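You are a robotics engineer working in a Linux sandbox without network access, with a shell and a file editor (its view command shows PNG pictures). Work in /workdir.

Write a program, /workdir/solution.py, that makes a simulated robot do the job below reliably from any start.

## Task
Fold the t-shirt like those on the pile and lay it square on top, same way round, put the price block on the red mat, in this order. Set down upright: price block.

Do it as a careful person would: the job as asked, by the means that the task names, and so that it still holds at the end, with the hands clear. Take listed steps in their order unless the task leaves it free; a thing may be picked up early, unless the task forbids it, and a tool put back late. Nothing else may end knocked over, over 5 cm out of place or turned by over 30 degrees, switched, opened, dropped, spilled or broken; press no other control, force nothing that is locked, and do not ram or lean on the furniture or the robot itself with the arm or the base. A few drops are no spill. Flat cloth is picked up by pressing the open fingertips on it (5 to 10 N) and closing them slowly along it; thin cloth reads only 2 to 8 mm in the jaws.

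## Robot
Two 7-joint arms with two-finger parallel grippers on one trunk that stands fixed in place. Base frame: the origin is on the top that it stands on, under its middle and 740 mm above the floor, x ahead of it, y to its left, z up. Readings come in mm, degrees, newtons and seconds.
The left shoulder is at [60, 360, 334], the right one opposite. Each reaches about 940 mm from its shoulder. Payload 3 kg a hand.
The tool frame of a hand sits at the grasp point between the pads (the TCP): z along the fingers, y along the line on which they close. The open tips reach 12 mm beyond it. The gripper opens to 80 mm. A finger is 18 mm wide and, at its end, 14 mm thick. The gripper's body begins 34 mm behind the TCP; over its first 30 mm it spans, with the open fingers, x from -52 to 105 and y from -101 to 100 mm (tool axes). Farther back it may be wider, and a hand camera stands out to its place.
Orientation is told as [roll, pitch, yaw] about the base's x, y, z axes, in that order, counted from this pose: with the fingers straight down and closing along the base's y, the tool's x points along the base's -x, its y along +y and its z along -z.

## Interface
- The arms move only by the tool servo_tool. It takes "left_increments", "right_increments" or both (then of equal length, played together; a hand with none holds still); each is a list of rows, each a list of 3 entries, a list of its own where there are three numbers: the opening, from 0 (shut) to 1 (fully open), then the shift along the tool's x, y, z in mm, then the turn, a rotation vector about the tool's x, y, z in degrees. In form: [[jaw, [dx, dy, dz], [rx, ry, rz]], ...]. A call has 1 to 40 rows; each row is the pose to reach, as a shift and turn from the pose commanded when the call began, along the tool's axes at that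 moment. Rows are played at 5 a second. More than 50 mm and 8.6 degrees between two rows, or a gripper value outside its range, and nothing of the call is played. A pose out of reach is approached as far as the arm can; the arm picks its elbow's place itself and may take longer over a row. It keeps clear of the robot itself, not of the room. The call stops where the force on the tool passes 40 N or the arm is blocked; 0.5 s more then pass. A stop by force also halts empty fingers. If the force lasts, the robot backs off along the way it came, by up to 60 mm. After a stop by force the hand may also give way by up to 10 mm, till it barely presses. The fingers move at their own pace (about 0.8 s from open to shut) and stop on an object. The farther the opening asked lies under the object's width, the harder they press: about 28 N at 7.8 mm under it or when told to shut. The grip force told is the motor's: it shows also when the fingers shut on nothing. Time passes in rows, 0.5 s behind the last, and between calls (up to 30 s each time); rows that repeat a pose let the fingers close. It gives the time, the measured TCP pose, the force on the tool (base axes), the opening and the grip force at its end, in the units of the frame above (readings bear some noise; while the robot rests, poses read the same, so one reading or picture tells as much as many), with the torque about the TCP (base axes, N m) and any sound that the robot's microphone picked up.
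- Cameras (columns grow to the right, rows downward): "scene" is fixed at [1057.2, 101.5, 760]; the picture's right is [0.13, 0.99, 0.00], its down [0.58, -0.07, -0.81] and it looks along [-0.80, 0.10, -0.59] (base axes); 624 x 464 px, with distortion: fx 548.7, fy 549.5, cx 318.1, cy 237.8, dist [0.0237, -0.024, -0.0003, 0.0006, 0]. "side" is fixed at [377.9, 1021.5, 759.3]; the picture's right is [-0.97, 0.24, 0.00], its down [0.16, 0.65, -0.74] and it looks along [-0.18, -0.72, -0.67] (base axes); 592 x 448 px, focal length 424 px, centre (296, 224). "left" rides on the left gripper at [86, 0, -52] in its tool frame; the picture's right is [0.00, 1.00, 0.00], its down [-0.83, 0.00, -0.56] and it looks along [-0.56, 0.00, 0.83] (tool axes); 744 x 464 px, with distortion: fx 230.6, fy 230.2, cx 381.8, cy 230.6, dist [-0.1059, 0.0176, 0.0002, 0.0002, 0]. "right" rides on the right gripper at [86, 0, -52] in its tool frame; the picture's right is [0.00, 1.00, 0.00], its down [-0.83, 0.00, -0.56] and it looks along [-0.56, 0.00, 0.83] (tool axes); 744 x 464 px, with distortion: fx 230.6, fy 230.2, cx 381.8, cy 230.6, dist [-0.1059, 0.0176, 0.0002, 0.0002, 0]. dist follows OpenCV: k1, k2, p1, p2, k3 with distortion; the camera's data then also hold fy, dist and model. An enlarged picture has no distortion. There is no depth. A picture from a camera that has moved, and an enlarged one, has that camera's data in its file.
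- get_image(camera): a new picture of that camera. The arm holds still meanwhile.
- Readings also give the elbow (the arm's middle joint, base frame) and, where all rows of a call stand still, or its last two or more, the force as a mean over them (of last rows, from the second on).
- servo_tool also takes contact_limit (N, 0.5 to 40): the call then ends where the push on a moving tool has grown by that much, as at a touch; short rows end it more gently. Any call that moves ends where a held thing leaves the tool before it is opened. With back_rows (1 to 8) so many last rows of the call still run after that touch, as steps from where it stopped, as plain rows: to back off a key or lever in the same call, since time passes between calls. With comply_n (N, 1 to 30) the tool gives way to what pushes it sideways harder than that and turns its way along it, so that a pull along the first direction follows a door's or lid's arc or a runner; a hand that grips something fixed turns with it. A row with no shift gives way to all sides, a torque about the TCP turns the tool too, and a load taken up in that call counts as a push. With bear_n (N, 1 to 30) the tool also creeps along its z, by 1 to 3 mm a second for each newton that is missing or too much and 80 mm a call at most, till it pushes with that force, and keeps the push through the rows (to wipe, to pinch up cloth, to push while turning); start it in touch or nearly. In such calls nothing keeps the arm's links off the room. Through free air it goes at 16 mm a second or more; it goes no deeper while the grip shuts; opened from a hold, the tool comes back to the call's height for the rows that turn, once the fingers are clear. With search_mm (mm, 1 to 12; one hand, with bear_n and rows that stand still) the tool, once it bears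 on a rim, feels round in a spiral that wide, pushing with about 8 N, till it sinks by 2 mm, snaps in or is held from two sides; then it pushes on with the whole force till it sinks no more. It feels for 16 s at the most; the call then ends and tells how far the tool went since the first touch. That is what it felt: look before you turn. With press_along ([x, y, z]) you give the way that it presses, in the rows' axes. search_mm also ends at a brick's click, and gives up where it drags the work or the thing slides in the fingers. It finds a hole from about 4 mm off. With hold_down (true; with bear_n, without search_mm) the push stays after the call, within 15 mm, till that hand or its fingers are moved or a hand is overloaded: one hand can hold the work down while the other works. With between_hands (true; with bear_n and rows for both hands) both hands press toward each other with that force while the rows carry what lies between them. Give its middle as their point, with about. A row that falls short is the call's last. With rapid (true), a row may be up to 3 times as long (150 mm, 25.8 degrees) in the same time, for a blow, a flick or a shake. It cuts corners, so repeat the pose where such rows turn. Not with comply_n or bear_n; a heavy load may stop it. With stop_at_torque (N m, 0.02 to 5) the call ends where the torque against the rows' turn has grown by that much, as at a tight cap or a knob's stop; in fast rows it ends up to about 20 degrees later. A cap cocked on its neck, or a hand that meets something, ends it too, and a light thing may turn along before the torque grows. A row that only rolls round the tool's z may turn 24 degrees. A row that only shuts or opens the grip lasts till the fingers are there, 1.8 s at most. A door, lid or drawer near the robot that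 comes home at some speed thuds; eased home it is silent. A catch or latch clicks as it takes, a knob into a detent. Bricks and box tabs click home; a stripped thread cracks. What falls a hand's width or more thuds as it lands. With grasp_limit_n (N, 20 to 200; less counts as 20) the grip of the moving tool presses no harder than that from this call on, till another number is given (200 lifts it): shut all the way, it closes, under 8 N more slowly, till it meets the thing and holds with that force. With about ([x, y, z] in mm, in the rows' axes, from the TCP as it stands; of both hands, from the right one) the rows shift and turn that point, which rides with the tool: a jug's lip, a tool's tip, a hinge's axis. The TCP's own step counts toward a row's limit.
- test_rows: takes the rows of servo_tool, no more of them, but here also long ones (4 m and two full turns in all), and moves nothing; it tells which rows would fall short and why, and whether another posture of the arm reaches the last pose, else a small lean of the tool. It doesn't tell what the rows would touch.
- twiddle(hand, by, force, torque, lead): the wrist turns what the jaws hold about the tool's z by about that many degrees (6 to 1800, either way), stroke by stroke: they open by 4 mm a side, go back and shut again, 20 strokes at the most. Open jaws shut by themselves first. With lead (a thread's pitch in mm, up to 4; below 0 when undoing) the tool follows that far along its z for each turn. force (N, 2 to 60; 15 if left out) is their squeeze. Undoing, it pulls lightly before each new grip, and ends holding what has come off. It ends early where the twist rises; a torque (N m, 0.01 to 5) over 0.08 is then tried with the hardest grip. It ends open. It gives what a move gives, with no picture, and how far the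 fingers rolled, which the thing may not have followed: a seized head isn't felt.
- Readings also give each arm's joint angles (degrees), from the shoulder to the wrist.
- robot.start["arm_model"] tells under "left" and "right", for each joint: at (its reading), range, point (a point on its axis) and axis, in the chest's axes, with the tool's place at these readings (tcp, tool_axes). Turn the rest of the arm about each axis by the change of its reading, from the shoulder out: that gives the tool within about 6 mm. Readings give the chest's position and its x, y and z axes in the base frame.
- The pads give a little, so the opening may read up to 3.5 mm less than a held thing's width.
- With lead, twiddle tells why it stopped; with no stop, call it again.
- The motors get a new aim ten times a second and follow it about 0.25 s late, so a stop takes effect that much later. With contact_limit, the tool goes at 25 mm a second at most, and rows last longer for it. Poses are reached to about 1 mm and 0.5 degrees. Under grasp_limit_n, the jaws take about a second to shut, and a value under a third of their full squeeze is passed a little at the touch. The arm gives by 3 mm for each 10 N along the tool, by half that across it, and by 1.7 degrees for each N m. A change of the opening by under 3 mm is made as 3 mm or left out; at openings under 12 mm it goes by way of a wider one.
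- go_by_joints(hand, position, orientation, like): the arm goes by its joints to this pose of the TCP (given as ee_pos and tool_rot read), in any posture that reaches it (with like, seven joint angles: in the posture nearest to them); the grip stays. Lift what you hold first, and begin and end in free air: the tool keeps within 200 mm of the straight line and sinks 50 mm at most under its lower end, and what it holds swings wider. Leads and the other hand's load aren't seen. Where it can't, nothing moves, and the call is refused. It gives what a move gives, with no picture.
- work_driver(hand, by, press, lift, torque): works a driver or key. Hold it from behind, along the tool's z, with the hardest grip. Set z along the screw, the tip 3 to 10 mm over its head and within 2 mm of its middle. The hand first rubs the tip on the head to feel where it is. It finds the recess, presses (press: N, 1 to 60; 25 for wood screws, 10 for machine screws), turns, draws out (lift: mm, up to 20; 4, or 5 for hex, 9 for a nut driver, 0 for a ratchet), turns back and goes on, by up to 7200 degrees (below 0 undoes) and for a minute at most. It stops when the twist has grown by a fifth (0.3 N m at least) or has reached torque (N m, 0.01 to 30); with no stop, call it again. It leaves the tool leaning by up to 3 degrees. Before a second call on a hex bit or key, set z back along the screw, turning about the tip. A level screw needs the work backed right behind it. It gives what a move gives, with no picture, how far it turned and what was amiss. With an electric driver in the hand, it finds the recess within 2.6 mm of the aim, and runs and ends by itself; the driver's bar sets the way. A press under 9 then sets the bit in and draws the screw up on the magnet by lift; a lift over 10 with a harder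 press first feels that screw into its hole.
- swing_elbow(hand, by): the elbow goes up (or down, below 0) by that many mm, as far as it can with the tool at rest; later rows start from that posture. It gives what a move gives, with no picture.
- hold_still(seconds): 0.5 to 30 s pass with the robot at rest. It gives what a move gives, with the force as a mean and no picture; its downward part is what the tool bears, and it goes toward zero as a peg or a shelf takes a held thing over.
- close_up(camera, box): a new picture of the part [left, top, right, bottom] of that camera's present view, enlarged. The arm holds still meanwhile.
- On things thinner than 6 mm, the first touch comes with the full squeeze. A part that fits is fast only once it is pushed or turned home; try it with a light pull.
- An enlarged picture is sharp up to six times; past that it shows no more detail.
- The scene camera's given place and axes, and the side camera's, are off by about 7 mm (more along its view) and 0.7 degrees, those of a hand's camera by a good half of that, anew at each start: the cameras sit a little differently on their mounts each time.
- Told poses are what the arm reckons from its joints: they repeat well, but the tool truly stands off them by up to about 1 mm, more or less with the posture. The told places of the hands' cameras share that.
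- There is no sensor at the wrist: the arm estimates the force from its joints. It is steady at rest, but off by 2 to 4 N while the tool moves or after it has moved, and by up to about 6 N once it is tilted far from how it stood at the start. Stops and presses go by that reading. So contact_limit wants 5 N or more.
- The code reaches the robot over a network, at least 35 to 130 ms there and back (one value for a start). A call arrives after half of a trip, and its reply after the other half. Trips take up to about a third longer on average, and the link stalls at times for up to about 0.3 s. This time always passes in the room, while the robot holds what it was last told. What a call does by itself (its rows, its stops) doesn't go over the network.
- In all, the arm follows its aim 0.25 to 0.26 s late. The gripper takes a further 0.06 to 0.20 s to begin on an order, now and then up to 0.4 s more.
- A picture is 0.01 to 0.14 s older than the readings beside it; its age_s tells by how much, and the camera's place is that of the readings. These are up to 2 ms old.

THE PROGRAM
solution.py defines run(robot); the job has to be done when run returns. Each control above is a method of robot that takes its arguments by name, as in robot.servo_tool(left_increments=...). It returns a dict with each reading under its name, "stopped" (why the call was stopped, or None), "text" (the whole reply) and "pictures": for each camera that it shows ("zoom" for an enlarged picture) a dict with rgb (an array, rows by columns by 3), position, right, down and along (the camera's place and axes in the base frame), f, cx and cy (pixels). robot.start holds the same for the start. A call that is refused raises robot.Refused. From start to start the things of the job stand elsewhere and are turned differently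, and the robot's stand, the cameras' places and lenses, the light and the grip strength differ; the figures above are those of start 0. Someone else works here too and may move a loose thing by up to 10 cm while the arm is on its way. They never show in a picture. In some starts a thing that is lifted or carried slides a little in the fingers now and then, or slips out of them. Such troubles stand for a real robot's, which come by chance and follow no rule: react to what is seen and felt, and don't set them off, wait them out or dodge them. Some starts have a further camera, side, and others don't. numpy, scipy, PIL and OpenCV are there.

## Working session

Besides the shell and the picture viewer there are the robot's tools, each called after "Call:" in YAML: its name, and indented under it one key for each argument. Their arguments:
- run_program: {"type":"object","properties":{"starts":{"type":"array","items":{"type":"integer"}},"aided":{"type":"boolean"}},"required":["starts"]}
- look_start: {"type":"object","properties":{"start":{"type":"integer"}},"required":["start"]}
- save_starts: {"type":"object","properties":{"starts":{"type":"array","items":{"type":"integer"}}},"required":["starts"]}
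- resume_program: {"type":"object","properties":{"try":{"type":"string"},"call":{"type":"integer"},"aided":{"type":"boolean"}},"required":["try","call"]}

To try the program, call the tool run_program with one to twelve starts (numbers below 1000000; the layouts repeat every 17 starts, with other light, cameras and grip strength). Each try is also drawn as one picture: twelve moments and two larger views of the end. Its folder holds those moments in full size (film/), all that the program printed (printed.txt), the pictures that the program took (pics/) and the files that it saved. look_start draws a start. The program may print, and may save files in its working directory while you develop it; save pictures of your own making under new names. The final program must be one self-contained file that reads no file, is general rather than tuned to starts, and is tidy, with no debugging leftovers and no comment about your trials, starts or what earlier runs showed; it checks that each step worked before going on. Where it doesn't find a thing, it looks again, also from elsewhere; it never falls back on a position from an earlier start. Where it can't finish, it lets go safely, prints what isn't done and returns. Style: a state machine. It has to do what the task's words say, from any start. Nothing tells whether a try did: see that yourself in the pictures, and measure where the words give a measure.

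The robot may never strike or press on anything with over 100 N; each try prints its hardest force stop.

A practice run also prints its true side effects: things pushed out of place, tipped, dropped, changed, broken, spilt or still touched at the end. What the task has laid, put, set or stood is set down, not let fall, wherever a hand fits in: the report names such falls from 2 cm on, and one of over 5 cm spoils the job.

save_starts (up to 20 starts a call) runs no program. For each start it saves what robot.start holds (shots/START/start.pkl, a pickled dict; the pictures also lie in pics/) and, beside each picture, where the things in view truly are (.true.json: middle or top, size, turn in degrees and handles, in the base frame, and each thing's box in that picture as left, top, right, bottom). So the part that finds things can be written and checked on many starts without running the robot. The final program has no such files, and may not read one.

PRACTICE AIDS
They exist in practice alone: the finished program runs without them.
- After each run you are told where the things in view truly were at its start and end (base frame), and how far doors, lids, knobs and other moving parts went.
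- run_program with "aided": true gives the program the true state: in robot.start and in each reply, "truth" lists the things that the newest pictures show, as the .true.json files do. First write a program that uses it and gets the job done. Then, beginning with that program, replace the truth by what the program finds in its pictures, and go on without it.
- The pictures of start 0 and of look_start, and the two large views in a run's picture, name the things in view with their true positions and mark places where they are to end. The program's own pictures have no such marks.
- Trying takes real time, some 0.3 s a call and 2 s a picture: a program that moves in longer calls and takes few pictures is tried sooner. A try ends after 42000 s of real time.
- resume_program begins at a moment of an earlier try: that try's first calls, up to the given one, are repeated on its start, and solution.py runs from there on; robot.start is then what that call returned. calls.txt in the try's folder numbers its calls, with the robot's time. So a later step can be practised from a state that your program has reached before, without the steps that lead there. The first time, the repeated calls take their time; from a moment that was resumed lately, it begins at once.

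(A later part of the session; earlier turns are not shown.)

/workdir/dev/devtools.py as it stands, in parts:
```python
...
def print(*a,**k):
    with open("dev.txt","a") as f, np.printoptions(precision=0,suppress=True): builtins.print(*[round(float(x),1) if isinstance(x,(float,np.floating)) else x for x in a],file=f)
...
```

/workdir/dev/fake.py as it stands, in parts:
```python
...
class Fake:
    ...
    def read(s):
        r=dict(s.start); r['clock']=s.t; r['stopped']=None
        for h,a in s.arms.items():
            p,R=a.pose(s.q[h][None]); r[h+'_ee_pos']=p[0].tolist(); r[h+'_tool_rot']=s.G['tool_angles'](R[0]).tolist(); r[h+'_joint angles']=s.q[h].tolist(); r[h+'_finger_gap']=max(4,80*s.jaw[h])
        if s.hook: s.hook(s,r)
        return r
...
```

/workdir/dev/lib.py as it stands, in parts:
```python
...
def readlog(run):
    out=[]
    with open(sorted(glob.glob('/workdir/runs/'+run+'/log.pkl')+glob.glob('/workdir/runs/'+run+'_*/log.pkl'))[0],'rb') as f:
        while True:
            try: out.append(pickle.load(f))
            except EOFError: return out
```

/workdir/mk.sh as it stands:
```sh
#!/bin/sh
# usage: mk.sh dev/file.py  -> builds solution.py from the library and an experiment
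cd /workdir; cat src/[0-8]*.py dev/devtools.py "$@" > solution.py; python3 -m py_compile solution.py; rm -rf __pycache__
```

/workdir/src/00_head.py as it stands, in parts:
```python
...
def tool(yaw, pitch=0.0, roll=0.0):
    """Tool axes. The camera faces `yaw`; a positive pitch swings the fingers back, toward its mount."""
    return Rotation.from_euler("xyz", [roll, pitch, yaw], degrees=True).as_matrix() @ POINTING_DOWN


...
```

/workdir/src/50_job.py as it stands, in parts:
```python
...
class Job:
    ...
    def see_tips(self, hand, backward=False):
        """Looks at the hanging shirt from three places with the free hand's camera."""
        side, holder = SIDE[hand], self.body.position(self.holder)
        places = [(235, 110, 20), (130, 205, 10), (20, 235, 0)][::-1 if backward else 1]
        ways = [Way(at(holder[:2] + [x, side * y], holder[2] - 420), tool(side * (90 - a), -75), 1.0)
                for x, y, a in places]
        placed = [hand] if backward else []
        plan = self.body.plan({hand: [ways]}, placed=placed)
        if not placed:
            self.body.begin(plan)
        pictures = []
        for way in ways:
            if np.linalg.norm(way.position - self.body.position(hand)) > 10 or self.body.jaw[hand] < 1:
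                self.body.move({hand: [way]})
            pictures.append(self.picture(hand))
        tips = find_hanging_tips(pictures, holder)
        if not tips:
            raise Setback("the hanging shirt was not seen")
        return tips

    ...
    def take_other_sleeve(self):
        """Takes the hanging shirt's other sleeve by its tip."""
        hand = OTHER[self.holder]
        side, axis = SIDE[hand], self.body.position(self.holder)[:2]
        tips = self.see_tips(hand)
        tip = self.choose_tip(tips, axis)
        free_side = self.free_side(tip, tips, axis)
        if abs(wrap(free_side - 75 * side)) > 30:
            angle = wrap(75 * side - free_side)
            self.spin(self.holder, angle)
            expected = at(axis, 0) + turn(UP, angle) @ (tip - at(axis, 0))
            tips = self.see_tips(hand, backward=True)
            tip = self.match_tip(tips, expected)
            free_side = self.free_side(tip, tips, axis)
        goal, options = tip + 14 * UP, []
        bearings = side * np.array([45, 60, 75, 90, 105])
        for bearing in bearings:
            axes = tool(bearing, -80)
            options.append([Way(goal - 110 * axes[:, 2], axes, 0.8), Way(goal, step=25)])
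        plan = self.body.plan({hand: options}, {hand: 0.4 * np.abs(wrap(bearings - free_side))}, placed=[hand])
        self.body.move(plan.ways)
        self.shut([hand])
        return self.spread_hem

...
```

```bash
cd /workdir && python3 - <<'E'
import re
s=open('src/50_job.py').read()
s=s.replace("places = [(235, 110, 20), (130, 205, 10), (20, 235, 0)]","places = [(215, 140, 35), (120, 215, 18), (0, 240, 0)]")
s=s.replace("tool(side * (90 - a), -75), 1.0)","tool(-side * (90 + a), -75), 1.0)")
s=s.replace("axes = tool(bearing, -80)","axes = tool(bearing + 180, -80)")
open('src/50_job.py','w').write(s)
E
./mk.sh dev/e13.py && cd dev && for a in "0 432" "4 428" "8 488" "11 432" "2 430"; do echo "== $a"; python3 fakeA.py $a 2>&1 | tail -30 | cut -c1-250; done
```

```text
== 0 432
PLAN feel_front_edge 35 {'l': 0}
edge seen 432.0 felt 418.000003763323 False [0. 0. 0.]
PLAN lift_sleeve 30 {'r': 0}
PLAN see_tips 24 {'l': 0}
PLAN spin 35 {'r': 0}
PLAN see_tips 17 {'l': 0}
PLAN take_other_sleeve 35 {'l': 0}
PLAN spread_hem 24 {'l': 7, 'r': 0}
PLAN lay_flat 0 {'l': 0, 'r': 7} l.joint4=1@[218, 113, 64] r.joint4=3@[93, -134, 31] r.own=13@[93, -134, 31]
     !! clearance {'left': 1, 'between': 152}
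     !! clearance {'right': 4, 'between': 109}
     !! clearance {'left': 5, 'right': 8, 'between': 129}
     !! clearance {'left': 10, 'right': 13, 'between': 129}
     !! clearance {'left': 10, 'right': 13, 'between': 129}
     !! clearance {'left': 6, 'right': 11, 'between': 132}
     !! clearance {'left': 7, 'right': 3, 'between': 113}
flat [60.          0.15206557] -1.1447220674634146e-17 313.0 313.0 417.99999999958203
PLAN fold_side 26 {'r': 8, 'l': 4}
PLAN fold_side 26 {'l': 8, 'r': 8}
strip [60. -1.] 0.0 188.0 188.0 417.99999999958203
PLAN fold_in_half 35 {'l': 9, 'r': 10}
packet [345.  -1.] 0.0 186.0 218.0 overhang 22.0 pile [ 92. 570.] 12.0 189.0000000000001 229.00000000000006
PLAN stack 3 {'l': 7} l.back=2@[-14, 553, 305]
     !! clearance {'left': 2, 'between': 250}
time 193.4000000000001
== 4 428
PLAN feel_front_edge 35 {'l': 0}
edge seen 428.0 felt 413.99999977712963 False [0. 0. 0.]
PLAN lift_sleeve -4 {'r': 5} r.trunk=-3@[91, 52, 14] r.joint7=0@[91, 52, 14]
     !! clearance {'right': -5, 'between': 125}
     !! clearance {'right': -4, 'between': 125}
     !! clearance {'right': 6, 'between': 91}
PLAN see_tips 25 {'l': 0}
PLAN spin 35 {'r': 1}
PLAN see_tips 25 {'l': 0}
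PLAN take_other_sleeve 35 {'l': 0}
PLAN spread_hem 35 {'l': 1, 'r': 4}
PLAN lay_flat -2 {'l': 0, 'r': 6} l.joint4=1@[218, 113, 65] r.joint4=3@[184, -135, 65]
     !! clearance {'left': 1, 'between': 152}
     !! clearance {'right': 4, 'between': 106}
     !! clearance {'left': 5, 'right': 10, 'between': 124}
     !! clearance {'left': 10, 'right': 18, 'between': 124}
     !! clearance {'left': 10, 'right': 18, 'between': 124}
     !! clearance {'left': 6, 'right': 11, 'between': 132}
     !! clearance {'left': 6, 'right': 6, 'between': 91}
flat [56.          0.15206557] -1.1447220674634146e-17 313.0 313.0 417.99999999958203
PLAN fold_side 22 {'r': 8, 'l': 4} between=23@[367, 23, 24]
PLAN fold_side 21 {'l': 8, 'r': 6} between=20@[105, -143, 70]
strip [56. -1.] 0.0 188.0 188.0 417.99999999958203
PLAN fold_in_half 35 {'l': 9, 'r': 10}
packet [341.  -1.] 0.0 186.0 218.0 overhang 22.0 pile [109. 561.] -19.0 189.0 229.00000000000003
PLAN stack 1 {'l': 7} l.back=1@[9, 601, 305]
     !! clearance {'left': 0, 'between': 250}
time 194.60000000000008
== 8 488
PLAN feel_front_edge 35 {'l': 0}
edge seen 488.0 felt 473.999999729671 False [0. 0. 0.]
PLAN lift_sleeve 35 {'r': 0}
PLAN see_tips 24 {'l': 0}
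PLAN spin 35 {'r': 0}
PLAN see_tips 17 {'l': 0}
PLAN take_other_sleeve 35 {'l': 0}
PLAN spread_hem 19 {'l': 1, 'r': 0}
PLAN lay_flat -1 {'l': 0, 'r': 6} l.joint4=0@[218, 113, 64] r.joint4=3@[184, -135, 65]
     !! clearance {'left': 1, 'between': 153}
     !! clearance {'right': 4, 'between': 106}
     !! clearance {'left': 5, 'right': 10, 'between': 124}
     !! clearance {'left': 9, 'right': 18, 'between': 124}
     !! clearance {'left': 9, 'right': 18, 'between': 124}
     !! clearance {'left': 10, 'right': 15, 'between': 131}
flat [116.           0.15206557] -1.1447220674634146e-17 313.0 313.0 417.99999999958203
PLAN fold_side 35 {'r': 5, 'l': 0}
PLAN fold_side 35 {'l': 5, 'r': 5}
strip [116.  -1.] 0.0 188.0 188.0 417.99999999958203
PLAN fold_in_half 35 {'l': 7, 'r': 7}
packet [401.  -1.] 0.0 186.0 218.0 overhang 22.0 pile [212. 546.] -3.0 189.0 229.0
PLAN stack 19 {'l': 5}
time 189.8000000000001
== 11 432
PLAN feel_front_edge 35 {'l': 0}
edge seen 432.0 felt 417.9999997946915 False [0. 0. 0.]
PLAN lift_sleeve -7 {'r': 0} r.trunk=-6@[97, -2, 14]
     !! clearance {'right': -8, 'between': 193}
     !! clearance {'right': -7, 'between': 199}
     !! clearance {'right': -1, 'between': 163}
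PLAN see_tips 24 {'l': 0}
PLAN spin 35 {'r': 0}
PLAN see_tips 17 {'l': 0}
PLAN take_other_sleeve 35 {'l': 0}
PLAN spread_hem 24 {'l': 7, 'r': 0}
PLAN lay_flat 0 {'l': 0, 'r': 7} l.joint4=1@[218, 113, 64] r.joint4=3@[93, -134, 31] r.own=13@[93, -134, 31]
     !! clearance {'left': 1, 'between': 152}
     !! clearance {'right': 4, 'between': 109}
     !! clearance {'left': 5, 'right': 8, 'between': 129}
     !! clearance {'left': 10, 'right': 13, 'between': 129}
     !! clearance {'left': 10, 'right': 13, 'between': 129}
     !! clearance {'left': 6, 'right': 11, 'between': 132}
     !! clearance {'left': 6, 'right': 3, 'between': 114}
flat [60.          0.15206557] -1.1447220674634146e-17 313.0 313.0 417.99999999958203
PLAN fold_side 26 {'r': 8, 'l': 4}
PLAN fold_side 26 {'l': 8, 'r': 8}
strip [60. -1.] 0.0 188.0 188.0 417.99999999958203
PLAN fold_in_half 35 {'l': 9, 'r': 10}
packet [345.  -1.] 0.0 186.0 218.0 overhang 22.0 pile [168. 563.] 0.0 189.0 229.0
PLAN stack 27 {'l': 7}
time 193.00000000000009
== 2 430
PLAN feel_front_edge 35 {'l': 0}
edge seen 430.0 felt 415.9999997325197 False [0. 0. 0.]
PLAN lift_sleeve 29 {'r': 3}
PLAN see_tips 24 {'l': 0}
PLAN spin 35 {'r': 0}
PLAN see_tips 17 {'l': 0}
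PLAN take_other_sleeve 35 {'l': 0}
PLAN spread_hem 26 {'l': 8, 'r': 2}
PLAN lay_flat 0 {'l': 0, 'r': 7} l.joint4=1@[218, 113, 65] r.joint4=2@[91, -134, 31] r.own=12@[91, -134, 31]
     !! clearance {'left': 1, 'between': 152}
     !! clearance {'right': 4, 'between': 109}
     !! clearance {'left': 5, 'right': 8, 'between': 129}
     !! clearance {'left': 10, 'right': 13, 'between': 129}
     !! clearance {'left': 10, 'right': 13, 'between': 129}
     !! clearance {'left': 6, 'right': 11, 'between': 132}
     !! clearance {'left': 6, 'right': 3, 'between': 113}
flat [58.          0.15206557] -1.1447220674634146e-17 313.0 313.0 417.99999999958203
PLAN fold_side 24 {'r': 8, 'l': 4}
PLAN fold_side 21 {'l': 8, 'r': 6} between=21@[107, -143, 69]
strip [58. -1.] 0.0 188.0 188.0 417.99999999958203
PLAN fold_in_half 35 {'l': 9, 'r': 10}
packet [343.  -1.] 0.0 186.0 218.0 overhang 22.0 pile [ 64. 597.] 1.0 189.00000000000006 229.0
PLAN stack 14 {'l': 7} l.back=14@[-43, 601, 305]
time 193.80000000000007
```

Call:
run_program:
  starts: [0,1,3,6,5,8,10,13]
  aided: true

```text
start 0: the program ran to its end; ended at 106 s after 61 calls; force stops 0; side effects: shop tee is still touched; picture: runs/016_start0/film.png
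truly, at the start (base frame, mm): yellow t-shirt middle [233.0, -87.0, 26.0], its own corners (two of the hem, then the upper outer ends) [[215.0, -82.0, 1.0], [254.0, -136.0, 1.0], [279.0, -170.0, 5.0], [161.0, -20.0, 1.0]], the middle of its top edge [244.0, -201.0, 1.0], 24% lying open; price block middle [302.0, 683.0, 18.0], turned -17.0 degrees; red mat top [347.0, 515.0, 3.0], turned 90.0 degrees
truly, at the end (base frame, mm): yellow t-shirt middle [503.0, -123.0, 179.0], its own corners (two of the hem, then the upper outer ends) [[470.0, -168.0, 420.0], [491.0, -199.0, 180.0], [442.0, -51.0, -13.0], [558.0, -93.0, 133.0]], the middle of its top edge [513.0, -153.0, 41.0], 15% lying open; price block middle [302.0, 683.0, 18.0], turned -17.0 degrees; red mat top [347.0, 515.0, 3.0], turned 90.0 degrees

start 1: the program ran to its end; ended at 92 s after 51 calls; force stops 0; side effects: none; picture: runs/016_start1/film.png
truly, at the start (base frame, mm): yellow t-shirt middle [241.0, 34.0, 26.0], its own corners (two of the hem, then the upper outer ends) [[223.0, 40.0, 1.0], [257.0, -17.0, 1.0], [280.0, -53.0, 5.0], [174.0, 107.0, 1.0]], the middle of its top edge [242.0, -81.0, 1.0], 24% lying open; price block middle [311.0, 762.0, 18.0], turned -114.0 degrees; red mat top [347.0, 565.0, 3.0], turned 90.0 degrees; folded yellow t-shirt middle [192.0, 558.0, 52.0], turned 96.0 degrees; folded yellow t-shirt middle [185.0, 559.0, 31.0], turned 97.0 degrees; folded yellow t-shirt middle [180.0, 554.0, 10.0], turned 94.0 degrees
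truly, at the end (base frame, mm): yellow t-shirt middle [288.0, -25.0, 14.0], its own corners (two of the hem, then the upper outer ends) [[174.0, -183.0, 5.0], [167.0, 98.0, 3.0], [354.0, 206.0, 8.0], [348.0, -155.0, 15.0]], the middle of its top edge [329.0, -5.0, 2.0], 49% lying open; price block middle [311.0, 762.0, 18.0], turned -114.0 degrees; red mat top [347.0, 565.0, 3.0], turned 90.0 degrees

start 3: the program ran to its end; ended at 42 s after 29 calls; force stops 0; side effects: shop tee is still touched; picture: runs/016_start3/film.png
truly, at the start (base frame, mm): yellow t-shirt middle [176.0, -32.0, 26.0], its own corners (two of the hem, then the upper outer ends) [[159.0, -24.0, 1.0], [189.0, -83.0, 1.0], [208.0, -121.0, 5.0], [114.0, 46.0, 1.0]], the middle of its top edge [169.0, -146.0, 1.0], 24% lying open; price block middle [372.0, 685.0, 18.0], turned 116.0 degrees; red mat top [347.0, 565.0, 3.0], turned 90.0 degrees; folded yellow t-shirt middle [167.0, 654.0, 52.0], turned 109.0 degrees; folded yellow t-shirt middle [161.0, 661.0, 31.0], turned 110.0 degrees; folded yellow t-shirt middle [158.0, 651.0, 10.0], turned 108.0 degrees
truly, at the end (base frame, mm): yellow t-shirt middle [176.0, -31.0, 26.0], its own corners (two of the hem, then the upper outer ends) [[159.0, -24.0, 1.0], [189.0, -83.0, 1.0], [208.0, -121.0, 5.0], [114.0, 46.0, 1.0]], the middle of its top edge [169.0, -146.0, 1.0], 24% lying open; price block middle [372.0, 685.0, 18.0], turned 116.0 degrees; red mat top [347.0, 565.0, 3.0], turned 90.0 degrees

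start 6: the program ran to its end; ended at 84 s after 53 calls; force stops 0; side effects: none; picture: runs/016_start6/film.png
truly, at the start (base frame, mm): yellow t-shirt middle [213.0, 25.0, 26.0], its own corners (two of the hem, then the upper outer ends) [[198.0, 37.0, 1.0], [214.0, -28.0, 1.0], [225.0, -69.0, 5.0], [170.0, 115.0, 1.0]], the middle of its top edge [180.0, -85.0, 1.0], 24% lying open; price block middle [398.0, 606.0, 18.0], turned 98.0 degrees; red mat top [347.0, 565.0, 3.0], turned 90.0 degrees; folded yellow t-shirt middle [130.0, 586.0, 52.0], turned 83.0 degrees; folded yellow t-shirt middle [128.0, 598.0, 31.0], turned 84.0 degrees
truly, at the end (base frame, mm): yellow t-shirt middle [284.0, -19.0, 13.0], its own corners (two of the hem, then the upper outer ends) [[178.0, -162.0, 1.0], [180.0, 124.0, 8.0], [373.0, 199.0, 5.0], [351.0, -168.0, 13.0]], the middle of its top edge [299.0, -14.0, 2.0], 49% lying open; price block middle [398.0, 606.0, 18.0], turned 98.0 degrees; red mat top [347.0, 565.0, 3.0], turned 90.0 degrees

start 5: the program ran to its end; ended at 90 s after 51 calls; force stops 0; side effects: none; picture: runs/016_start5/film.png
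truly, at the start (base frame, mm): yellow t-shirt middle [248.0, -52.0, 26.0], its own corners (two of the hem, then the upper outer ends) [[229.0, -50.0, 1.0], [277.0, -96.0, 1.0], [308.0, -125.0, 5.0], [164.0, 1.0, 1.0]], the middle of its top edge [280.0, -162.0, 1.0], 24% lying open; price block middle [399.0, 756.0, 18.0], turned -127.0 degrees; red mat top [397.0, 565.0, 3.0], turned 90.0 degrees; folded yellow t-shirt middle [177.0, 574.0, 52.0], turned 108.0 degrees; folded yellow t-shirt middle [171.0, 579.0, 31.0], turned 109.0 degrees; folded yellow t-shirt middle [167.0, 570.0, 10.0], turned 106.0 degrees
truly, at the end (base frame, mm): yellow t-shirt middle [343.0, -1.0, 17.0], its own corners (two of the hem, then the upper outer ends) [[243.0, 9.0, 2.0], [368.0, 179.0, 14.0], [397.0, 183.0, 12.0], [400.0, -178.0, 22.0]], the middle of its top edge [296.0, -17.0, 2.0], 28% lying open; price block middle [399.0, 756.0, 18.0], turned -127.0 degrees; red mat top [397.0, 565.0, 3.0], turned 90.0 degrees

start 8: the program ran to its end; ended at 86 s after 51 calls; force stops 0; side effects: none; picture: runs/016_start8/film.png
truly, at the start (base frame, mm): yellow t-shirt middle [254.0, -52.0, 26.0], its own corners (two of the hem, then the upper outer ends) [[236.0, -47.0, 1.0], [276.0, -101.0, 1.0], [302.0, -134.0, 5.0], [180.0, 14.0, 1.0]], the middle of its top edge [268.0, -166.0, 1.0], 24% lying open; price block middle [396.0, 600.0, 18.0], turned 73.0 degrees; red mat top [397.0, 465.0, 3.0], turned 90.0 degrees; folded yellow t-shirt middle [212.0, 546.0, 52.0], turned 87.0 degrees; folded yellow t-shirt middle [208.0, 555.0, 31.0], turned 88.0 degrees; folded yellow t-shirt middle [203.0, 551.0, 10.0], turned 85.0 degrees
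truly, at the end (base frame, mm): yellow t-shirt middle [293.0, -17.0, 12.0], its own corners (two of the hem, then the upper outer ends) [[180.0, -170.0, 2.0], [164.0, 115.0, 2.0], [393.0, 194.0, 5.0], [376.0, -166.0, 12.0]], the middle of its top edge [280.0, 0.0, 2.0], 51% lying open; price block middle [396.0, 600.0, 18.0], turned 73.0 degrees; red mat top [397.0, 465.0, 3.0], turned 90.0 degrees

start 10: the program ran to its end; ended at 93 s after 53 calls; force stops 0; side effects: none; picture: runs/016_start10/film.png
truly, at the start (base frame, mm): yellow t-shirt middle [217.0, -90.0, 26.0], its own corners (two of the hem, then the upper outer ends) [[200.0, -82.0, 1.0], [228.0, -143.0, 1.0], [246.0, -181.0, 5.0], [159.0, -10.0, 1.0]], the middle of its top edge [206.0, -205.0, 1.0], 24% lying open; price block middle [381.0, 722.0, 18.0], turned 26.0 degrees; red mat top [397.0, 565.0, 3.0], turned 90.0 degrees; folded yellow t-shirt middle [105.0, 610.0, 52.0], turned 103.0 degrees; folded yellow t-shirt middle [98.0, 612.0, 31.0], turned 104.0 degrees; folded yellow t-shirt middle [94.0, 603.0, 10.0], turned 102.0 degrees
truly, at the end (base frame, mm): yellow t-shirt middle [296.0, -14.0, 12.0], its own corners (two of the hem, then the upper outer ends) [[159.0, -168.0, 2.0], [168.0, 129.0, 2.0], [404.0, 195.0, 7.0], [381.0, -171.0, 14.0]], the middle of its top edge [301.0, 2.0, 2.0], 52% lying open; price block middle [381.0, 722.0, 18.0], turned 26.0 degrees; red mat top [397.0, 565.0, 3.0], turned 90.0 degrees

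start 13: the program ran to its end; ended at 83 s after 51 calls; force stops 0; side effects: none; picture: runs/016_start13/film.png
truly, at the start (base frame, mm): yellow t-shirt middle [184.0, -95.0, 26.0], its own corners (two of the hem, then the upper outer ends) [[168.0, -86.0, 1.0], [192.0, -148.0, 1.0], [208.0, -187.0, 5.0], [131.0, -12.0, 1.0]], the middle of its top edge [167.0, -209.0, 1.0], 24% lying open; price block middle [425.0, 641.0, 18.0], turned 118.0 degrees; red mat top [397.0, 515.0, 3.0], turned 90.0 degrees; folded yellow t-shirt middle [214.0, 557.0, 52.0], turned 62.0 degrees; folded yellow t-shirt middle [216.0, 560.0, 31.0], turned 63.0 degrees; folded yellow t-shirt middle [208.0, 558.0, 10.0], turned 61.0 degrees
truly, at the end (base frame, mm): yellow t-shirt middle [297.0, -20.0, 13.0], its own corners (two of the hem, then the upper outer ends) [[174.0, -177.0, 1.0], [186.0, 116.0, 3.0], [410.0, 194.0, 14.0], [377.0, -173.0, 12.0]], the middle of its top edge [300.0, 0.0, 2.0], 51% lying open; price block middle [425.0, 641.0, 18.0], turned 118.0 degrees; red mat top [397.0, 515.0, 3.0], turned 90.0 degrees
```

```bash
cd /workdir; for s in 0 1 3 6 5 8 10 13; do echo "== $s"; grep -v "^  #" runs/016_start$s/dev.txt | cut -c1-260; grep STOP runs/016_start$s/dev.txt | cut -c1-260; done
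```

```text
== 0
  truth [[215, -82, 1], [254, -136, 1], [279, -170, 5], [161, -20, 1]] [244, -201, 1] 73 0.2
STATE survey call 2
PLAN feel_front_edge 35 {'l': 0}
edge seen 438.0 felt 432.3 True [ 1. -1.  2.]
STATE lift_sleeve call 18
  truth [[215, -82, 1], [254, -136, 1], [279, -170, 5], [161, -20, 1]] [244, -201, 1] 73 0.2
  truth [[215, -82, 1], [254, -136, 1], [279, -170, 5], [161, -20, 1]] [244, -201, 1] 73 0.2
lobes ([130, -9], 150, 18, 0.28, 'd=31') ([283, -219], -59, 21, 0.26, 'd=234') ([346, -117], -18, 24, 0.35, 'd=209')
PLAN lift_sleeve 27 {'r': 0}
STATE take_other_sleeve call 31
PLAN see_tips 25 {'l': 0}
  truth [[329, -98, 429], [432, -161, 272], [377, -203, 270], [353, -141, 668]] [333, -144, 476] 694 0.1
tips [[388, -199, 268], [425, -141, 271]] own choice RIGHT err [12.  3. -2.]
PLAN spin 35 {'r': 1}
PLAN see_tips 26 {'l': 0}
expected [333. -74. 268.]
  truth [[361, -192, 425], [285, -89, 267], [364, -78, 266], [351, -139, 666]] [367, -153, 473] 695 0.1
tips [[350, -65, 265], [283, -91, 268]] own choice RIGHT err [-14.  13.  -0.]
PLAN take_other_sleeve 35 {'l': 1}
STATE spread_hem call 45
PLAN spread_hem 35 {'l': 1, 'r': 2}
  truth [[332, -168, 173], [319, 126, 154], [340, 184, 460], [331, -178, 418]] [331, 4, 313] 485 0.2
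STATE lay_flat call 49
  truth [[191, -174, 2], [180, 116, 1], [363, 194, 3], [358, -172, 5]] [282, -5, 2] 40 0.5
PLAN lay_flat 2 {'l': 0, 'r': 7} l.joint4=4@[196, 92, 65] r.joint4=1@[201, -155, 65]
SETBACK the cloth slipped out of the fingers
  truth [[470, -168, 420], [495, -199, 181], [443, -51, -13], [560, -90, 134]] [518, -153, 42] 447 0.1
  #13 servo t=22 (+3.8, real 2) L [441, 249, -2] [0, 0, 0] F[1, -1, 2] gap 0.0/20.5 STOP stopped in row 16 (left hand): the force on the tool changed by as much as was asked; the commanded pose now l
== 1
  truth [[223, 40, 1], [257, -17, 1], [280, -53, 5], [174, 107, 1]] [242, -81, 1] 73 0.2
STATE survey call 2
PLAN feel_front_edge 35 {'l': 0}
edge seen 441.0 felt 431.9 True [ 1. -0. -1.]
STATE lift_sleeve call 16
  truth [[223, 40, 1], [257, -17, 1], [280, -53, 5], [174, 107, 1]] [242, -81, 1] 73 0.2
  truth [[223, 40, 1], [257, -17, 1], [280, -53, 5], [174, 107, 1]] [242, -81, 1] 73 0.2
lobes ([281, -99], -62, 18, 0.25, 'd=232') ([146, 122], 139, 23, 0.29, 'd=31') ([350, 0], -21, 21, 0.34, 'd=206')
PLAN lift_sleeve 35 {'r': 0}
STATE take_other_sleeve call 29
PLAN see_tips 25 {'l': 0}
  truth [[330, -103, 431], [441, -160, 277], [357, -218, 277], [358, -148, 673]] [329, -130, 487] 697 0.1
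tips [[426, -117, 273], [363, -213, 276], [428, -145, 276]] own choice RIGHT err [ 6.  4. -1.]
PLAN spin 35 {'r': 1}
PLAN see_tips 25 {'l': 0}
expected [341. -68. 276.]
  truth [[388, -176, 427], [264, -141, 270], [338, -66, 270], [344, -133, 671]] [381, -146, 481] 696 0.1
tips [[324, -62, 271], [276, -129, 274]] own choice RIGHT err [-13.   3.   1.]
PLAN take_other_sleeve 35 {'l': 2}
STATE spread_hem call 43
PLAN spread_hem 34 {'l': 1, 'r': 2}
  truth [[327, -178, 175], [324, 117, 154], [339, 187, 460], [325, -172, 426]] [369, 3, 322] 484 0.2
STATE lay_flat call 47
REFUSED it found no way there; nothing moved
SETBACK the left arm was stopped: True
  truth [[174, -183, 5], [167, 98, 3], [354, 206, 8], [348, -155, 15]] [329, -5, 2] 54 0.5
  #13 servo t=24 (+4.3, real 3) L [441, 250, -2] [0, 0, 0] F[1, 0, -1] gap 0.0/27.2 STOP stopped in row 19 (left hand): the force on the tool changed by as much as was asked; the commanded pose now l
== 3
  truth [[159, -24, 1], [189, -83, 1], [208, -121, 5], [114, 46, 1]] [169, -146, 1] 73 0.2
STATE survey call 2
PLAN feel_front_edge 35 {'l': 0}
edge seen 436.0 felt 431.8 True [2. 0. 1.]
STATE lift_sleeve call 16
  truth [[159, -24, 1], [189, -83, 1], [208, -121, 5], [114, 46, 1]] [169, -146, 1] 73 0.2
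  truth [[159, -24, 1], [189, -83, 1], [208, -121, 5], [114, 46, 1]] [169, -146, 1] 73 0.2
lobes ([78, 54], 144, 27, 0.27, 'd=36') ([204, -167], -67, 28, 0.27, 'd=231') ([279, -77], -25, 27, 0.34, 'd=206')
PLAN lift_sleeve -7 {'r': 1} r.trunk=-7@[98, 40, 14] r.joint7=0@[98, 40, 100]
SETBACK a hand fell short of its pose
  truth [[159, -24, 1], [189, -83, 1], [208, -121, 5], [114, 46, 1]] [169, -146, 1] 73 0.2
  #13 servo t=23 (+3.7, real 2) L [441, 250, -2] [0, 0, 0] F[2, 0, 1] gap 0.0/20.0 STOP stopped in row 16 (left hand): the force on the tool changed by as much as was asked; the commanded pose now l
== 6
  truth [[198, 37, 1], [214, -28, 1], [225, -69, 5], [170, 115, 1]] [180, -85, 1] 73 0.2
STATE survey call 2
PLAN feel_front_edge 35 {'l': 0}
edge seen 436.0 felt 432.2 True [1. 2. 1.]
STATE lift_sleeve call 18
  truth [[198, 37, 1], [214, -28, 1], [225, -69, 5], [170, 115, 1]] [180, -85, 1] 73 0.2
  truth [[198, 37, 1], [214, -28, 1], [225, -69, 5], [170, 115, 1]] [180, -85, 1] 73 0.2
lobes ([208, -114], -79, 18, 0.26, 'd=233') ([142, 137], 123, 15, 0.28, 'd=35') ([304, -39], -37, 18, 0.33, 'd=205')
PLAN lift_sleeve 33 {'r': 0}
STATE take_other_sleeve call 31
PLAN see_tips 25 {'l': 0}
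  truth [[322, -112, 423], [442, -154, 271], [357, -219, 274], [346, -147, 672]] [307, -138, 490] 696 0.1
tips [[432, -127, 265], [369, -212, 268]] own choice RIGHT err [12.  7. -6.]
PLAN spin 35 {'r': 1}
PLAN see_tips 24 {'l': 0}
expected [336. -71. 268.]
  truth [[377, -183, 419], [257, -119, 266], [360, -69, 267], [360, -141, 668]] [391, -163, 483] 696 0.1
tips [[272, -112, 262], [341, -70, 265]] own choice RIGHT err [-19.  -2.  -1.]
PLAN take_other_sleeve 35 {'l': 1}
STATE spread_hem call 45
PLAN spread_hem 35 {'l': 1, 'r': 2}
  truth [[341, -161, 168], [320, 132, 156], [339, 184, 460], [339, -180, 417]] [343, 0, 312] 484 0.2
STATE lay_flat call 49
REFUSED it found no way there; nothing moved
SETBACK the left arm was stopped: True
  truth [[178, -162, 1], [180, 124, 8], [373, 199, 5], [351, -168, 13]] [299, -14, 2] 44 0.5
  #13 servo t=22 (+3.5, real 2) L [441, 250, -2] [0, 0, 0] F[1, 2, 1] gap 0.0/26.5 STOP stopped in row 15 (left hand): the force on the tool changed by as much as was asked; the commanded pose now l
== 5
  truth [[229, -50, 1], [277, -96, 1], [308, -125, 5], [164, 1, 1]] [280, -162, 1] 73 0.2
STATE survey call 2
PLAN feel_front_edge 35 {'l': 0}
edge seen 482.0 felt 481.8 True [2. 0. 0.]
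STATE lift_sleeve call 16
  truth [[229, -50, 1], [277, -96, 1], [308, -125, 5], [164, 1, 1]] [280, -162, 1] 73 0.2
  truth [[229, -50, 1], [277, -96, 1], [308, -125, 5], [164, 1, 1]] [280, -162, 1] 73 0.2
lobes ([130, 20], 154, 20, 0.23, 'd=38') ([310, -168], -50, 19, 0.27, 'd=224') ([355, -54], -8, 25, 0.34, 'd=199')
PLAN lift_sleeve 35 {'r': 0}
STATE take_other_sleeve call 29
PLAN see_tips 26 {'l': 0}
  truth [[348, -80, 435], [422, -148, 270], [415, -183, 259], [370, -149, 678]] [344, -180, 468] 696 0.1
tips [[407, -169, 255]] own choice RIGHT err [-8. 13. -3.]
PLAN spin 0 {'r': 0} r.joint7=0@[350, -140, 689]
PLAN see_tips 26 {'l': 0}
expected [369. -83. 256.]
  truth [[280, -127, 430], [363, -72, 265], [391, -87, 253], [357, -123, 676]] [378, -155, 463] 696 0.1
tips [[384, -80, 249]] own choice RIGHT err [-6.  7. -3.]
PLAN take_other_sleeve 35 {'l': 1}
STATE spread_hem call 43
PLAN spread_hem 30 {'l': 1, 'r': 10}
  truth [[295, 26, 284], [327, 180, 453], [342, 189, 457], [355, -180, 422]] [344, -1, 315] 475 0.2
STATE lay_flat call 47
REFUSED it found no way there; nothing moved
SETBACK the left arm was stopped: True
  truth [[243, 9, 2], [368, 179, 14], [397, 183, 12], [400, -178, 22]] [296, -17, 2] 55 0.3
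  #13 servo t=22 (+3.1, real 2) L [491, 250, -2] [0, 0, 0] F[2, 0, 0] gap 0.0/34.8 STOP stopped in row 12 (left hand): the force on the tool changed by as much as was asked; the commanded pose now l
== 8
  truth [[236, -47, 1], [276, -101, 1], [302, -134, 5], [180, 14, 1]] [268, -166, 1] 73 0.2
STATE survey call 2
PLAN feel_front_edge 35 {'l': 0}
edge seen 492.0 felt 481.9 True [1. 0. 0.]
STATE lift_sleeve call 16
  truth [[236, -47, 1], [276, -101, 1], [302, -134, 5], [180, 14, 1]] [268, -166, 1] 73 0.2
  truth [[236, -47, 1], [276, -101, 1], [302, -134, 5], [180, 14, 1]] [268, -166, 1] 73 0.2
lobes ([310, -176], -55, 19, 0.27, 'd=231') ([154, 30], 144, 18, 0.28, 'd=30') ([367, -77], -19, 20, 0.35, 'd=208')
PLAN lift_sleeve 35 {'r': 0}
STATE take_other_sleeve call 29
PLAN see_tips 23 {'l': 0}
  truth [[321, -107, 433], [430, -155, 275], [395, -202, 272], [356, -147, 676]] [329, -167, 478] 698 0.1
tips [[399, -193, 275], [420, -154, 281], [425, -130, 281]] own choice RIGHT err [5. 9. 4.]
PLAN spin 35 {'r': 1}
PLAN see_tips 23 {'l': 0}
expected [323. -72. 276.]
  truth [[340, -191, 428], [293, -76, 269], [355, -70, 265], [341, -128, 675]] [372, -143, 474] 697 0.1
tips [[338, -61, 269], [303, -75, 275]] own choice WRONG err [-17.   8.   5.]
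PLAN take_other_sleeve 35 {'l': 1}
STATE spread_hem call 43
PLAN spread_hem 35 {'l': 1, 'r': 1}
  truth [[323, -175, 173], [330, 118, 138], [344, 184, 450], [329, -166, 428]] [332, 10, 310] 476 0.2
STATE lay_flat call 47
REFUSED it found no way there; nothing moved
SETBACK the left arm was stopped: True
  truth [[180, -170, 2], [164, 115, 2], [393, 194, 5], [376, -166, 12]] [280, 0, 2] 38 0.5
  #13 servo t=23 (+4.5, real 3) L [491, 250, -2] [0, 0, 0] F[1, 0, 0] gap 0.0/25.7 STOP stopped in row 19 (left hand): the force on the tool changed by as much as was asked; the commanded pose now l
== 10
  truth [[200, -82, 1], [228, -143, 1], [246, -181, 5], [159, -10, 1]] [206, -205, 1] 73 0.2
STATE survey call 2
PLAN feel_front_edge 35 {'l': 0}
edge seen 486.0 felt 481.2 True [-2. -1. -0.]
STATE lift_sleeve call 18
  truth [[200, -82, 1], [228, -143, 1], [246, -181, 5], [159, -10, 1]] [206, -205, 1] 73 0.2
  truth [[200, -82, 1], [228, -143, 1], [246, -181, 5], [159, -10, 1]] [206, -205, 1] 73 0.2
lobes ([240, -225], -70, 17, 0.25, 'd=230') ([132, 14], 131, 15, 0.28, 'd=36') ([321, -132], -25, 19, 0.33, 'd=203')
PLAN lift_sleeve 35 {'r': 2}
STATE take_other_sleeve call 31
PLAN see_tips 26 {'l': 0}
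  truth [[314, -126, 430], [448, -128, 271], [381, -208, 258], [361, -143, 678]] [340, -150, 465] 694 0.1
tips [[391, -205, 254], [440, -112, 266]] own choice RIGHT err [10.  2. -3.]
PLAN spin 35 {'r': 1}
PLAN see_tips 26 {'l': 0}
expected [335. -67. 255.]
  truth [[361, -188, 425], [272, -88, 266], [377, -88, 254], [345, -134, 677]] [361, -152, 462] 694 0.1
tips [[369, -80, 253], [286, -83, 265]] own choice RIGHT err [-7.  7. -1.]
PLAN take_other_sleeve 35 {'l': 0}
STATE spread_hem call 45
PLAN spread_hem 35 {'l': 1, 'r': 1}
  truth [[332, -161, 175], [318, 135, 160], [347, 187, 468], [327, -173, 433]] [349, 11, 316] 489 0.2
STATE lay_flat call 49
REFUSED it found no way there; nothing moved
SETBACK the left arm was stopped: True
  truth [[159, -168, 2], [168, 129, 2], [404, 195, 7], [381, -171, 14]] [301, 2, 2] 48 0.5
  #13 servo t=24 (+3.9, real 2) L [490, 250, -2] [0, 0, 0] F[-2, -1, 0] gap 0.0/15.3 STOP stopped in row 16 (left hand): the force on the tool changed by as much as was asked; the commanded pose now l
== 13
  truth [[168, -86, 1], [192, -148, 1], [208, -187, 5], [131, -12, 1]] [167, -209, 1] 73 0.2
STATE survey call 2
PLAN feel_front_edge 35 {'l': 0}
edge seen 490.0 felt 482.8 True [ 2. -0. -0.]
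STATE lift_sleeve call 16
  truth [[168, -86, 1], [192, -148, 1], [208, -187, 5], [131, -12, 1]] [167, -209, 1] 73 0.2
  truth [[168, -86, 1], [192, -148, 1], [208, -187, 5], [131, -12, 1]] [167, -209, 1] 73 0.2
lobes ([201, -233], -72, 21, 0.25, 'd=232') ([108, 9], 126, 28, 0.29, 'd=30') ([288, -143], -30, 24, 0.34, 'd=205')
PLAN lift_sleeve 14 {'r': 2} r.trunk=14@[122, -10, 14]
STATE take_other_sleeve call 29
PLAN see_tips 25 {'l': 0}
  truth [[325, -125, 432], [440, -156, 275], [386, -209, 264], [357, -144, 673]] [341, -157, 468] 695 0.1
tips [[399, -202, 264], [432, -137, 276]] own choice RIGHT err [13.  7.  0.]
PLAN spin 35 {'r': 1}
PLAN see_tips 25 {'l': 0}
expected [328. -67. 265.]
  truth [[369, -171, 428], [278, -91, 270], [358, -72, 260], [348, -137, 672]] [366, -144, 467] 695 0.1
tips [[350, -68, 262], [292, -89, 271]] own choice RIGHT err [-7.  3.  2.]
PLAN take_other_sleeve 35 {'l': 1}
STATE spread_hem call 43
PLAN spread_hem 35 {'l': 1, 'r': 2}
  truth [[332, -170, 179], [326, 125, 154], [348, 190, 471], [329, -176, 425]] [349, 7, 317] 486 0.2
STATE lay_flat call 47
REFUSED it found no way there; nothing moved
SETBACK the left arm was stopped: True
  truth [[174, -177, 1], [186, 116, 3], [410, 194, 14], [377, -173, 12]] [300, 0, 2] 46 0.5
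  #13 servo t=22 (+3.9, real 3) L [492, 250, -2] [0, 0, 0] F[2, 0, 0] gap 0.0/30.2 STOP stopped in row 17 (left hand): the force on the tool changed by as much as was asked; the commanded pose now l
```

```bash
cd /workdir && tail -22 runs/016_start0/dev.txt | cut -c1-220; echo; tail -12 runs/016_start1/dev.txt | cut -c1-320; echo; tail -7 runs/016_start3/dev.txt | cut -c1-320; cd dev; python3 - <<'E'
from lib import *
for s in (0,1,6,8):
    L=readlog('016_start%d'%s)
    for n,kw,r in L[45:52]:
        if n!='get_image': print(s,n,kw.get('hand'),np.round(kw.get('like',[])),r['left_joint angles'],r['right_joint angles'])
E
```

```text
PLAN take_other_sleeve 35 {'l': 1}
  #44 servo t=64 (+3.2, real 43) L [350, -66, 280] [2, -80, -122] F[-1, -1, 2] gap 64.0/0.1 
  #45 servo t=70 (+6.2, real 80) L [350, -65, 280] [2, -80, -122] F[-1, -1, 2] gap 4.4/6.6 
STATE spread_hem call 45
PLAN spread_hem 35 {'l': 1, 'r': 2}
  #46 servo t=73 (+2.7, real 43) L [339, 180, 470] [-15, -9, -118] F[0, -1, 3] gap 4.4/7.0 R [341, -179, 439] [-17, 17, -48] F[0, 1, 2] gap 5.9/17.1 
  truth [[332, -168, 173], [319, 126, 154], [340, 184, 460], [331, -178, 418]] [331, 4, 313] 485 0.2
  #49 servo t=80 (+6.9, real 85) L [386, 166, 170] [-8, -5, -120] F[-2, 0, 1] gap 48.1/0.1 R [389, -164, 170] [-8, 9, -46] F[-1, -1, 1] gap 48.1/0.1 
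STATE lay_flat call 49
  #50 go_by t=84 (+3.8, real 4) L [342, -1, 399] [0, 34, 0] F[0, 0, 1] gap 48.1/0.1 
  #51 go_by t=86 (+2.3, real 2) R [460, -360, 360] [0, 0, 0] F[0, -1, 0] gap 48.1/0.2 
  #52 servo t=87 (+1.4, real 1) L [342, 0, 399] [0, 34, 0] F[0, 0, 1] gap 79.9/0.1 
  truth [[191, -174, 2], [180, 116, 1], [363, 194, 3], [358, -172, 5]] [282, -5, 2] 40 0.5
PLAN lay_flat 2 {'l': 0, 'r': 7} l.joint4=4@[196, 92, 65] r.joint4=1@[201, -155, 65]
  #54 go_by t=91 (+3.4, real 2) L [196, 93, 65] [0, 0, -89] F[-1, 0, 0] gap 79.9/0.1 
  #55 go_by t=93 (+2.5, real 3) R [201, -156, 65] [15, 0, 91] F[-1, 2, 2] gap 48.1/0.1 
  #56 servo t=94 (+0.9, real 8) L [196, 93, 22] [0, 0, -89] F[0, 0, 2] gap 32.2/0.1 R [202, -155, 27] [15, 0, 91] F[0, 0, 0] gap 32.2/0.0 
  #57 servo t=96 (+1.6, real 18) L [197, 93, 20] [0, 0, -89] F[0, 0, 6] gap 32.2/0.0 R [202, -155, 24] [15, 0, 91] F[1, 0, 4] gap 32.2/0.0 
  #58 servo t=102 (+6.6, real 70) L [197, 92, 19] [0, 0, -89] F[1, -1, 7] gap 1.9/0.8 R [200, -155, 20] [15, 0, 91] F[1, -1, 8] gap 2.2/28.0 
  #59 servo t=106 (+3.9, real 23) L [494, 132, 446] [0, 0, -90] F[-1, 0, 0] gap 0.0/22.1 R [493, -133, 449] [0, 0, 90] F[-1, 0, 0] gap 2.2/28.3 
SETBACK the cloth slipped out of the fingers
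  truth [[470, -168, 420], [495, -199, 181], [443, -51, -13], [560, -90, 134]] [518, -153, 42] 447 0.1

  #42 servo t=72 (+3.4, real 44) L [324, -62, 285] [1, -80, -106] F[0, 0, 1] gap 63.5/0.1 
  #43 servo t=78 (+6.3, real 87) L [324, -62, 285] [1, -80, -106] F[-1, 0, 1] gap 4.2/9.3 
STATE spread_hem call 43
PLAN spread_hem 34 {'l': 1, 'r': 2}
  #44 servo t=82 (+3.8, real 55) L [339, 180, 469] [-17, -5, -104] F[0, 0, -1] gap 4.2/10.0 R [340, -180, 440] [-16, 18, -44] F[2, -1, 1] gap 4.9/35.2 
  truth [[327, -178, 175], [324, 117, 154], [339, 187, 460], [325, -172, 426]] [369, 3, 322] 484 0.2
  #47 servo t=89 (+7.1, real 73) L [386, 165, 169] [-9, -2, -105] F[0, 0, -1] gap 47.9/0.1 R [386, -165, 170] [-8, 9, -42] F[1, -1, -1] gap 47.9/0.0 
STATE lay_flat call 47
REFUSED it found no way there; nothing moved
  #48 servo t=92 (+3.1, real 5) L [351, 35, 349] [-8, 28, -26] F[0, 0, 0] gap 47.9/0.0 
SETBACK the left arm was stopped: True
  truth [[174, -183, 5], [167, 98, 3], [354, 206, 8], [348, -155, 15]] [329, -5, 2] 54 0.5

  truth [[159, -24, 1], [189, -83, 1], [208, -121, 5], [114, 46, 1]] [169, -146, 1] 73 0.2
lobes ([78, 54], 144, 27, 0.27, 'd=36') ([204, -167], -67, 28, 0.27, 'd=231') ([279, -77], -25, 27, 0.34, 'd=206')
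PLAN lift_sleeve -7 {'r': 1} r.trunk=-7@[98, 40, 14] r.joint7=0@[98, 40, 100]
  #26 go_by t=41 (+4.3, real 3) R [98, 41, 100] [0, 0, -27] F[1, 1, 0] gap 80.0/0.1 
  #27 servo t=42 (+1.1, real 4) R [99, 41, 44] [0, 0, -27] F[1, 0, 1] gap 40.0/0.2 
SETBACK a hand fell short of its pose
  truth [[159, -24, 1], [189, -83, 1], [208, -121, 5], [114, 46, 1]] [169, -146, 1] 73 0.2
0 servo_tool None [] [52.1, -32.8, -18.8, 126.8, 1.3, 98.5, -82.1] [19.3, -26.7, 5.3, 127.5, 12.0, 100.9, 68.5]
0 servo_tool None [] [50.9, -8.7, -22.2, 154.1, 1.8, 41.8, -92.0] [19.5, -6.6, 9.6, 151.6, 10.1, 45.5, 66.1]
0 go_by_joints left [ -3.  -4.  43. 111.  24.  98.  38.] [-1.3, -3.6, 41.9, 111.2, 23.7, 98.4, 38.0] [19.5, -6.4, 9.6, 151.6, 10.1, 45.5, 66.1]
0 go_by_joints right [  0. -27.   0. 142.  -0.  65.  -0.] [-1.3, -3.6, 41.9, 111.2, 23.7, 98.4, 37.9] [0.3, -27.3, -0.3, 142.1, -0.2, 65.2, 0.2]
0 servo_tool None [] [-1.3, -3.6, 41.9, 111.2, 23.7, 98.3, 37.9] [0.3, -27.3, -0.2, 142.0, -0.2, 65.2, 0.3]
1 servo_tool None [] [44.7, -8.1, -15.6, 153.9, 3.5, 41.7, -78.5] [-0.6, -7.8, 30.2, 151.8, 13.7, 46.4, 60.1]
1 servo_tool None [] [44.3, -4.7, -3.2, 119.8, 15.1, 90.2, 14.3] [-0.6, -7.7, 30.1, 151.7, 13.6, 46.5, 60.1]
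6 servo_tool None [] [51.7, -32.7, -18.5, 126.7, 1.0, 98.8, -82.6] [-3.4, -29.8, 23.3, 127.2, 17.8, 103.6, 76.9]
6 servo_tool None [] [54.3, -8.6, -25.6, 153.7, 1.0, 41.9, -91.6] [-1.1, -7.7, 30.6, 151.7, 13.4, 46.2, 80.1]
6 servo_tool None [] [52.3, -4.6, -11.1, 119.7, 14.4, 90.4, 11.4] [-1.1, -7.7, 30.6, 151.7, 13.4, 46.2, 80.1]
8 servo_tool None [] [53.2, -4.0, -26.2, 148.4, 3.8, 43.6, -95.8] [21.7, -3.4, 5.7, 148.4, 7.2, 43.1, 82.8]
8 servo_tool None [] [53.6, -3.4, -12.7, 117.8, 14.6, 91.4, 13.1] [21.7, -3.3, 5.7, 148.4, 7.2, 43.1, 82.7]
```

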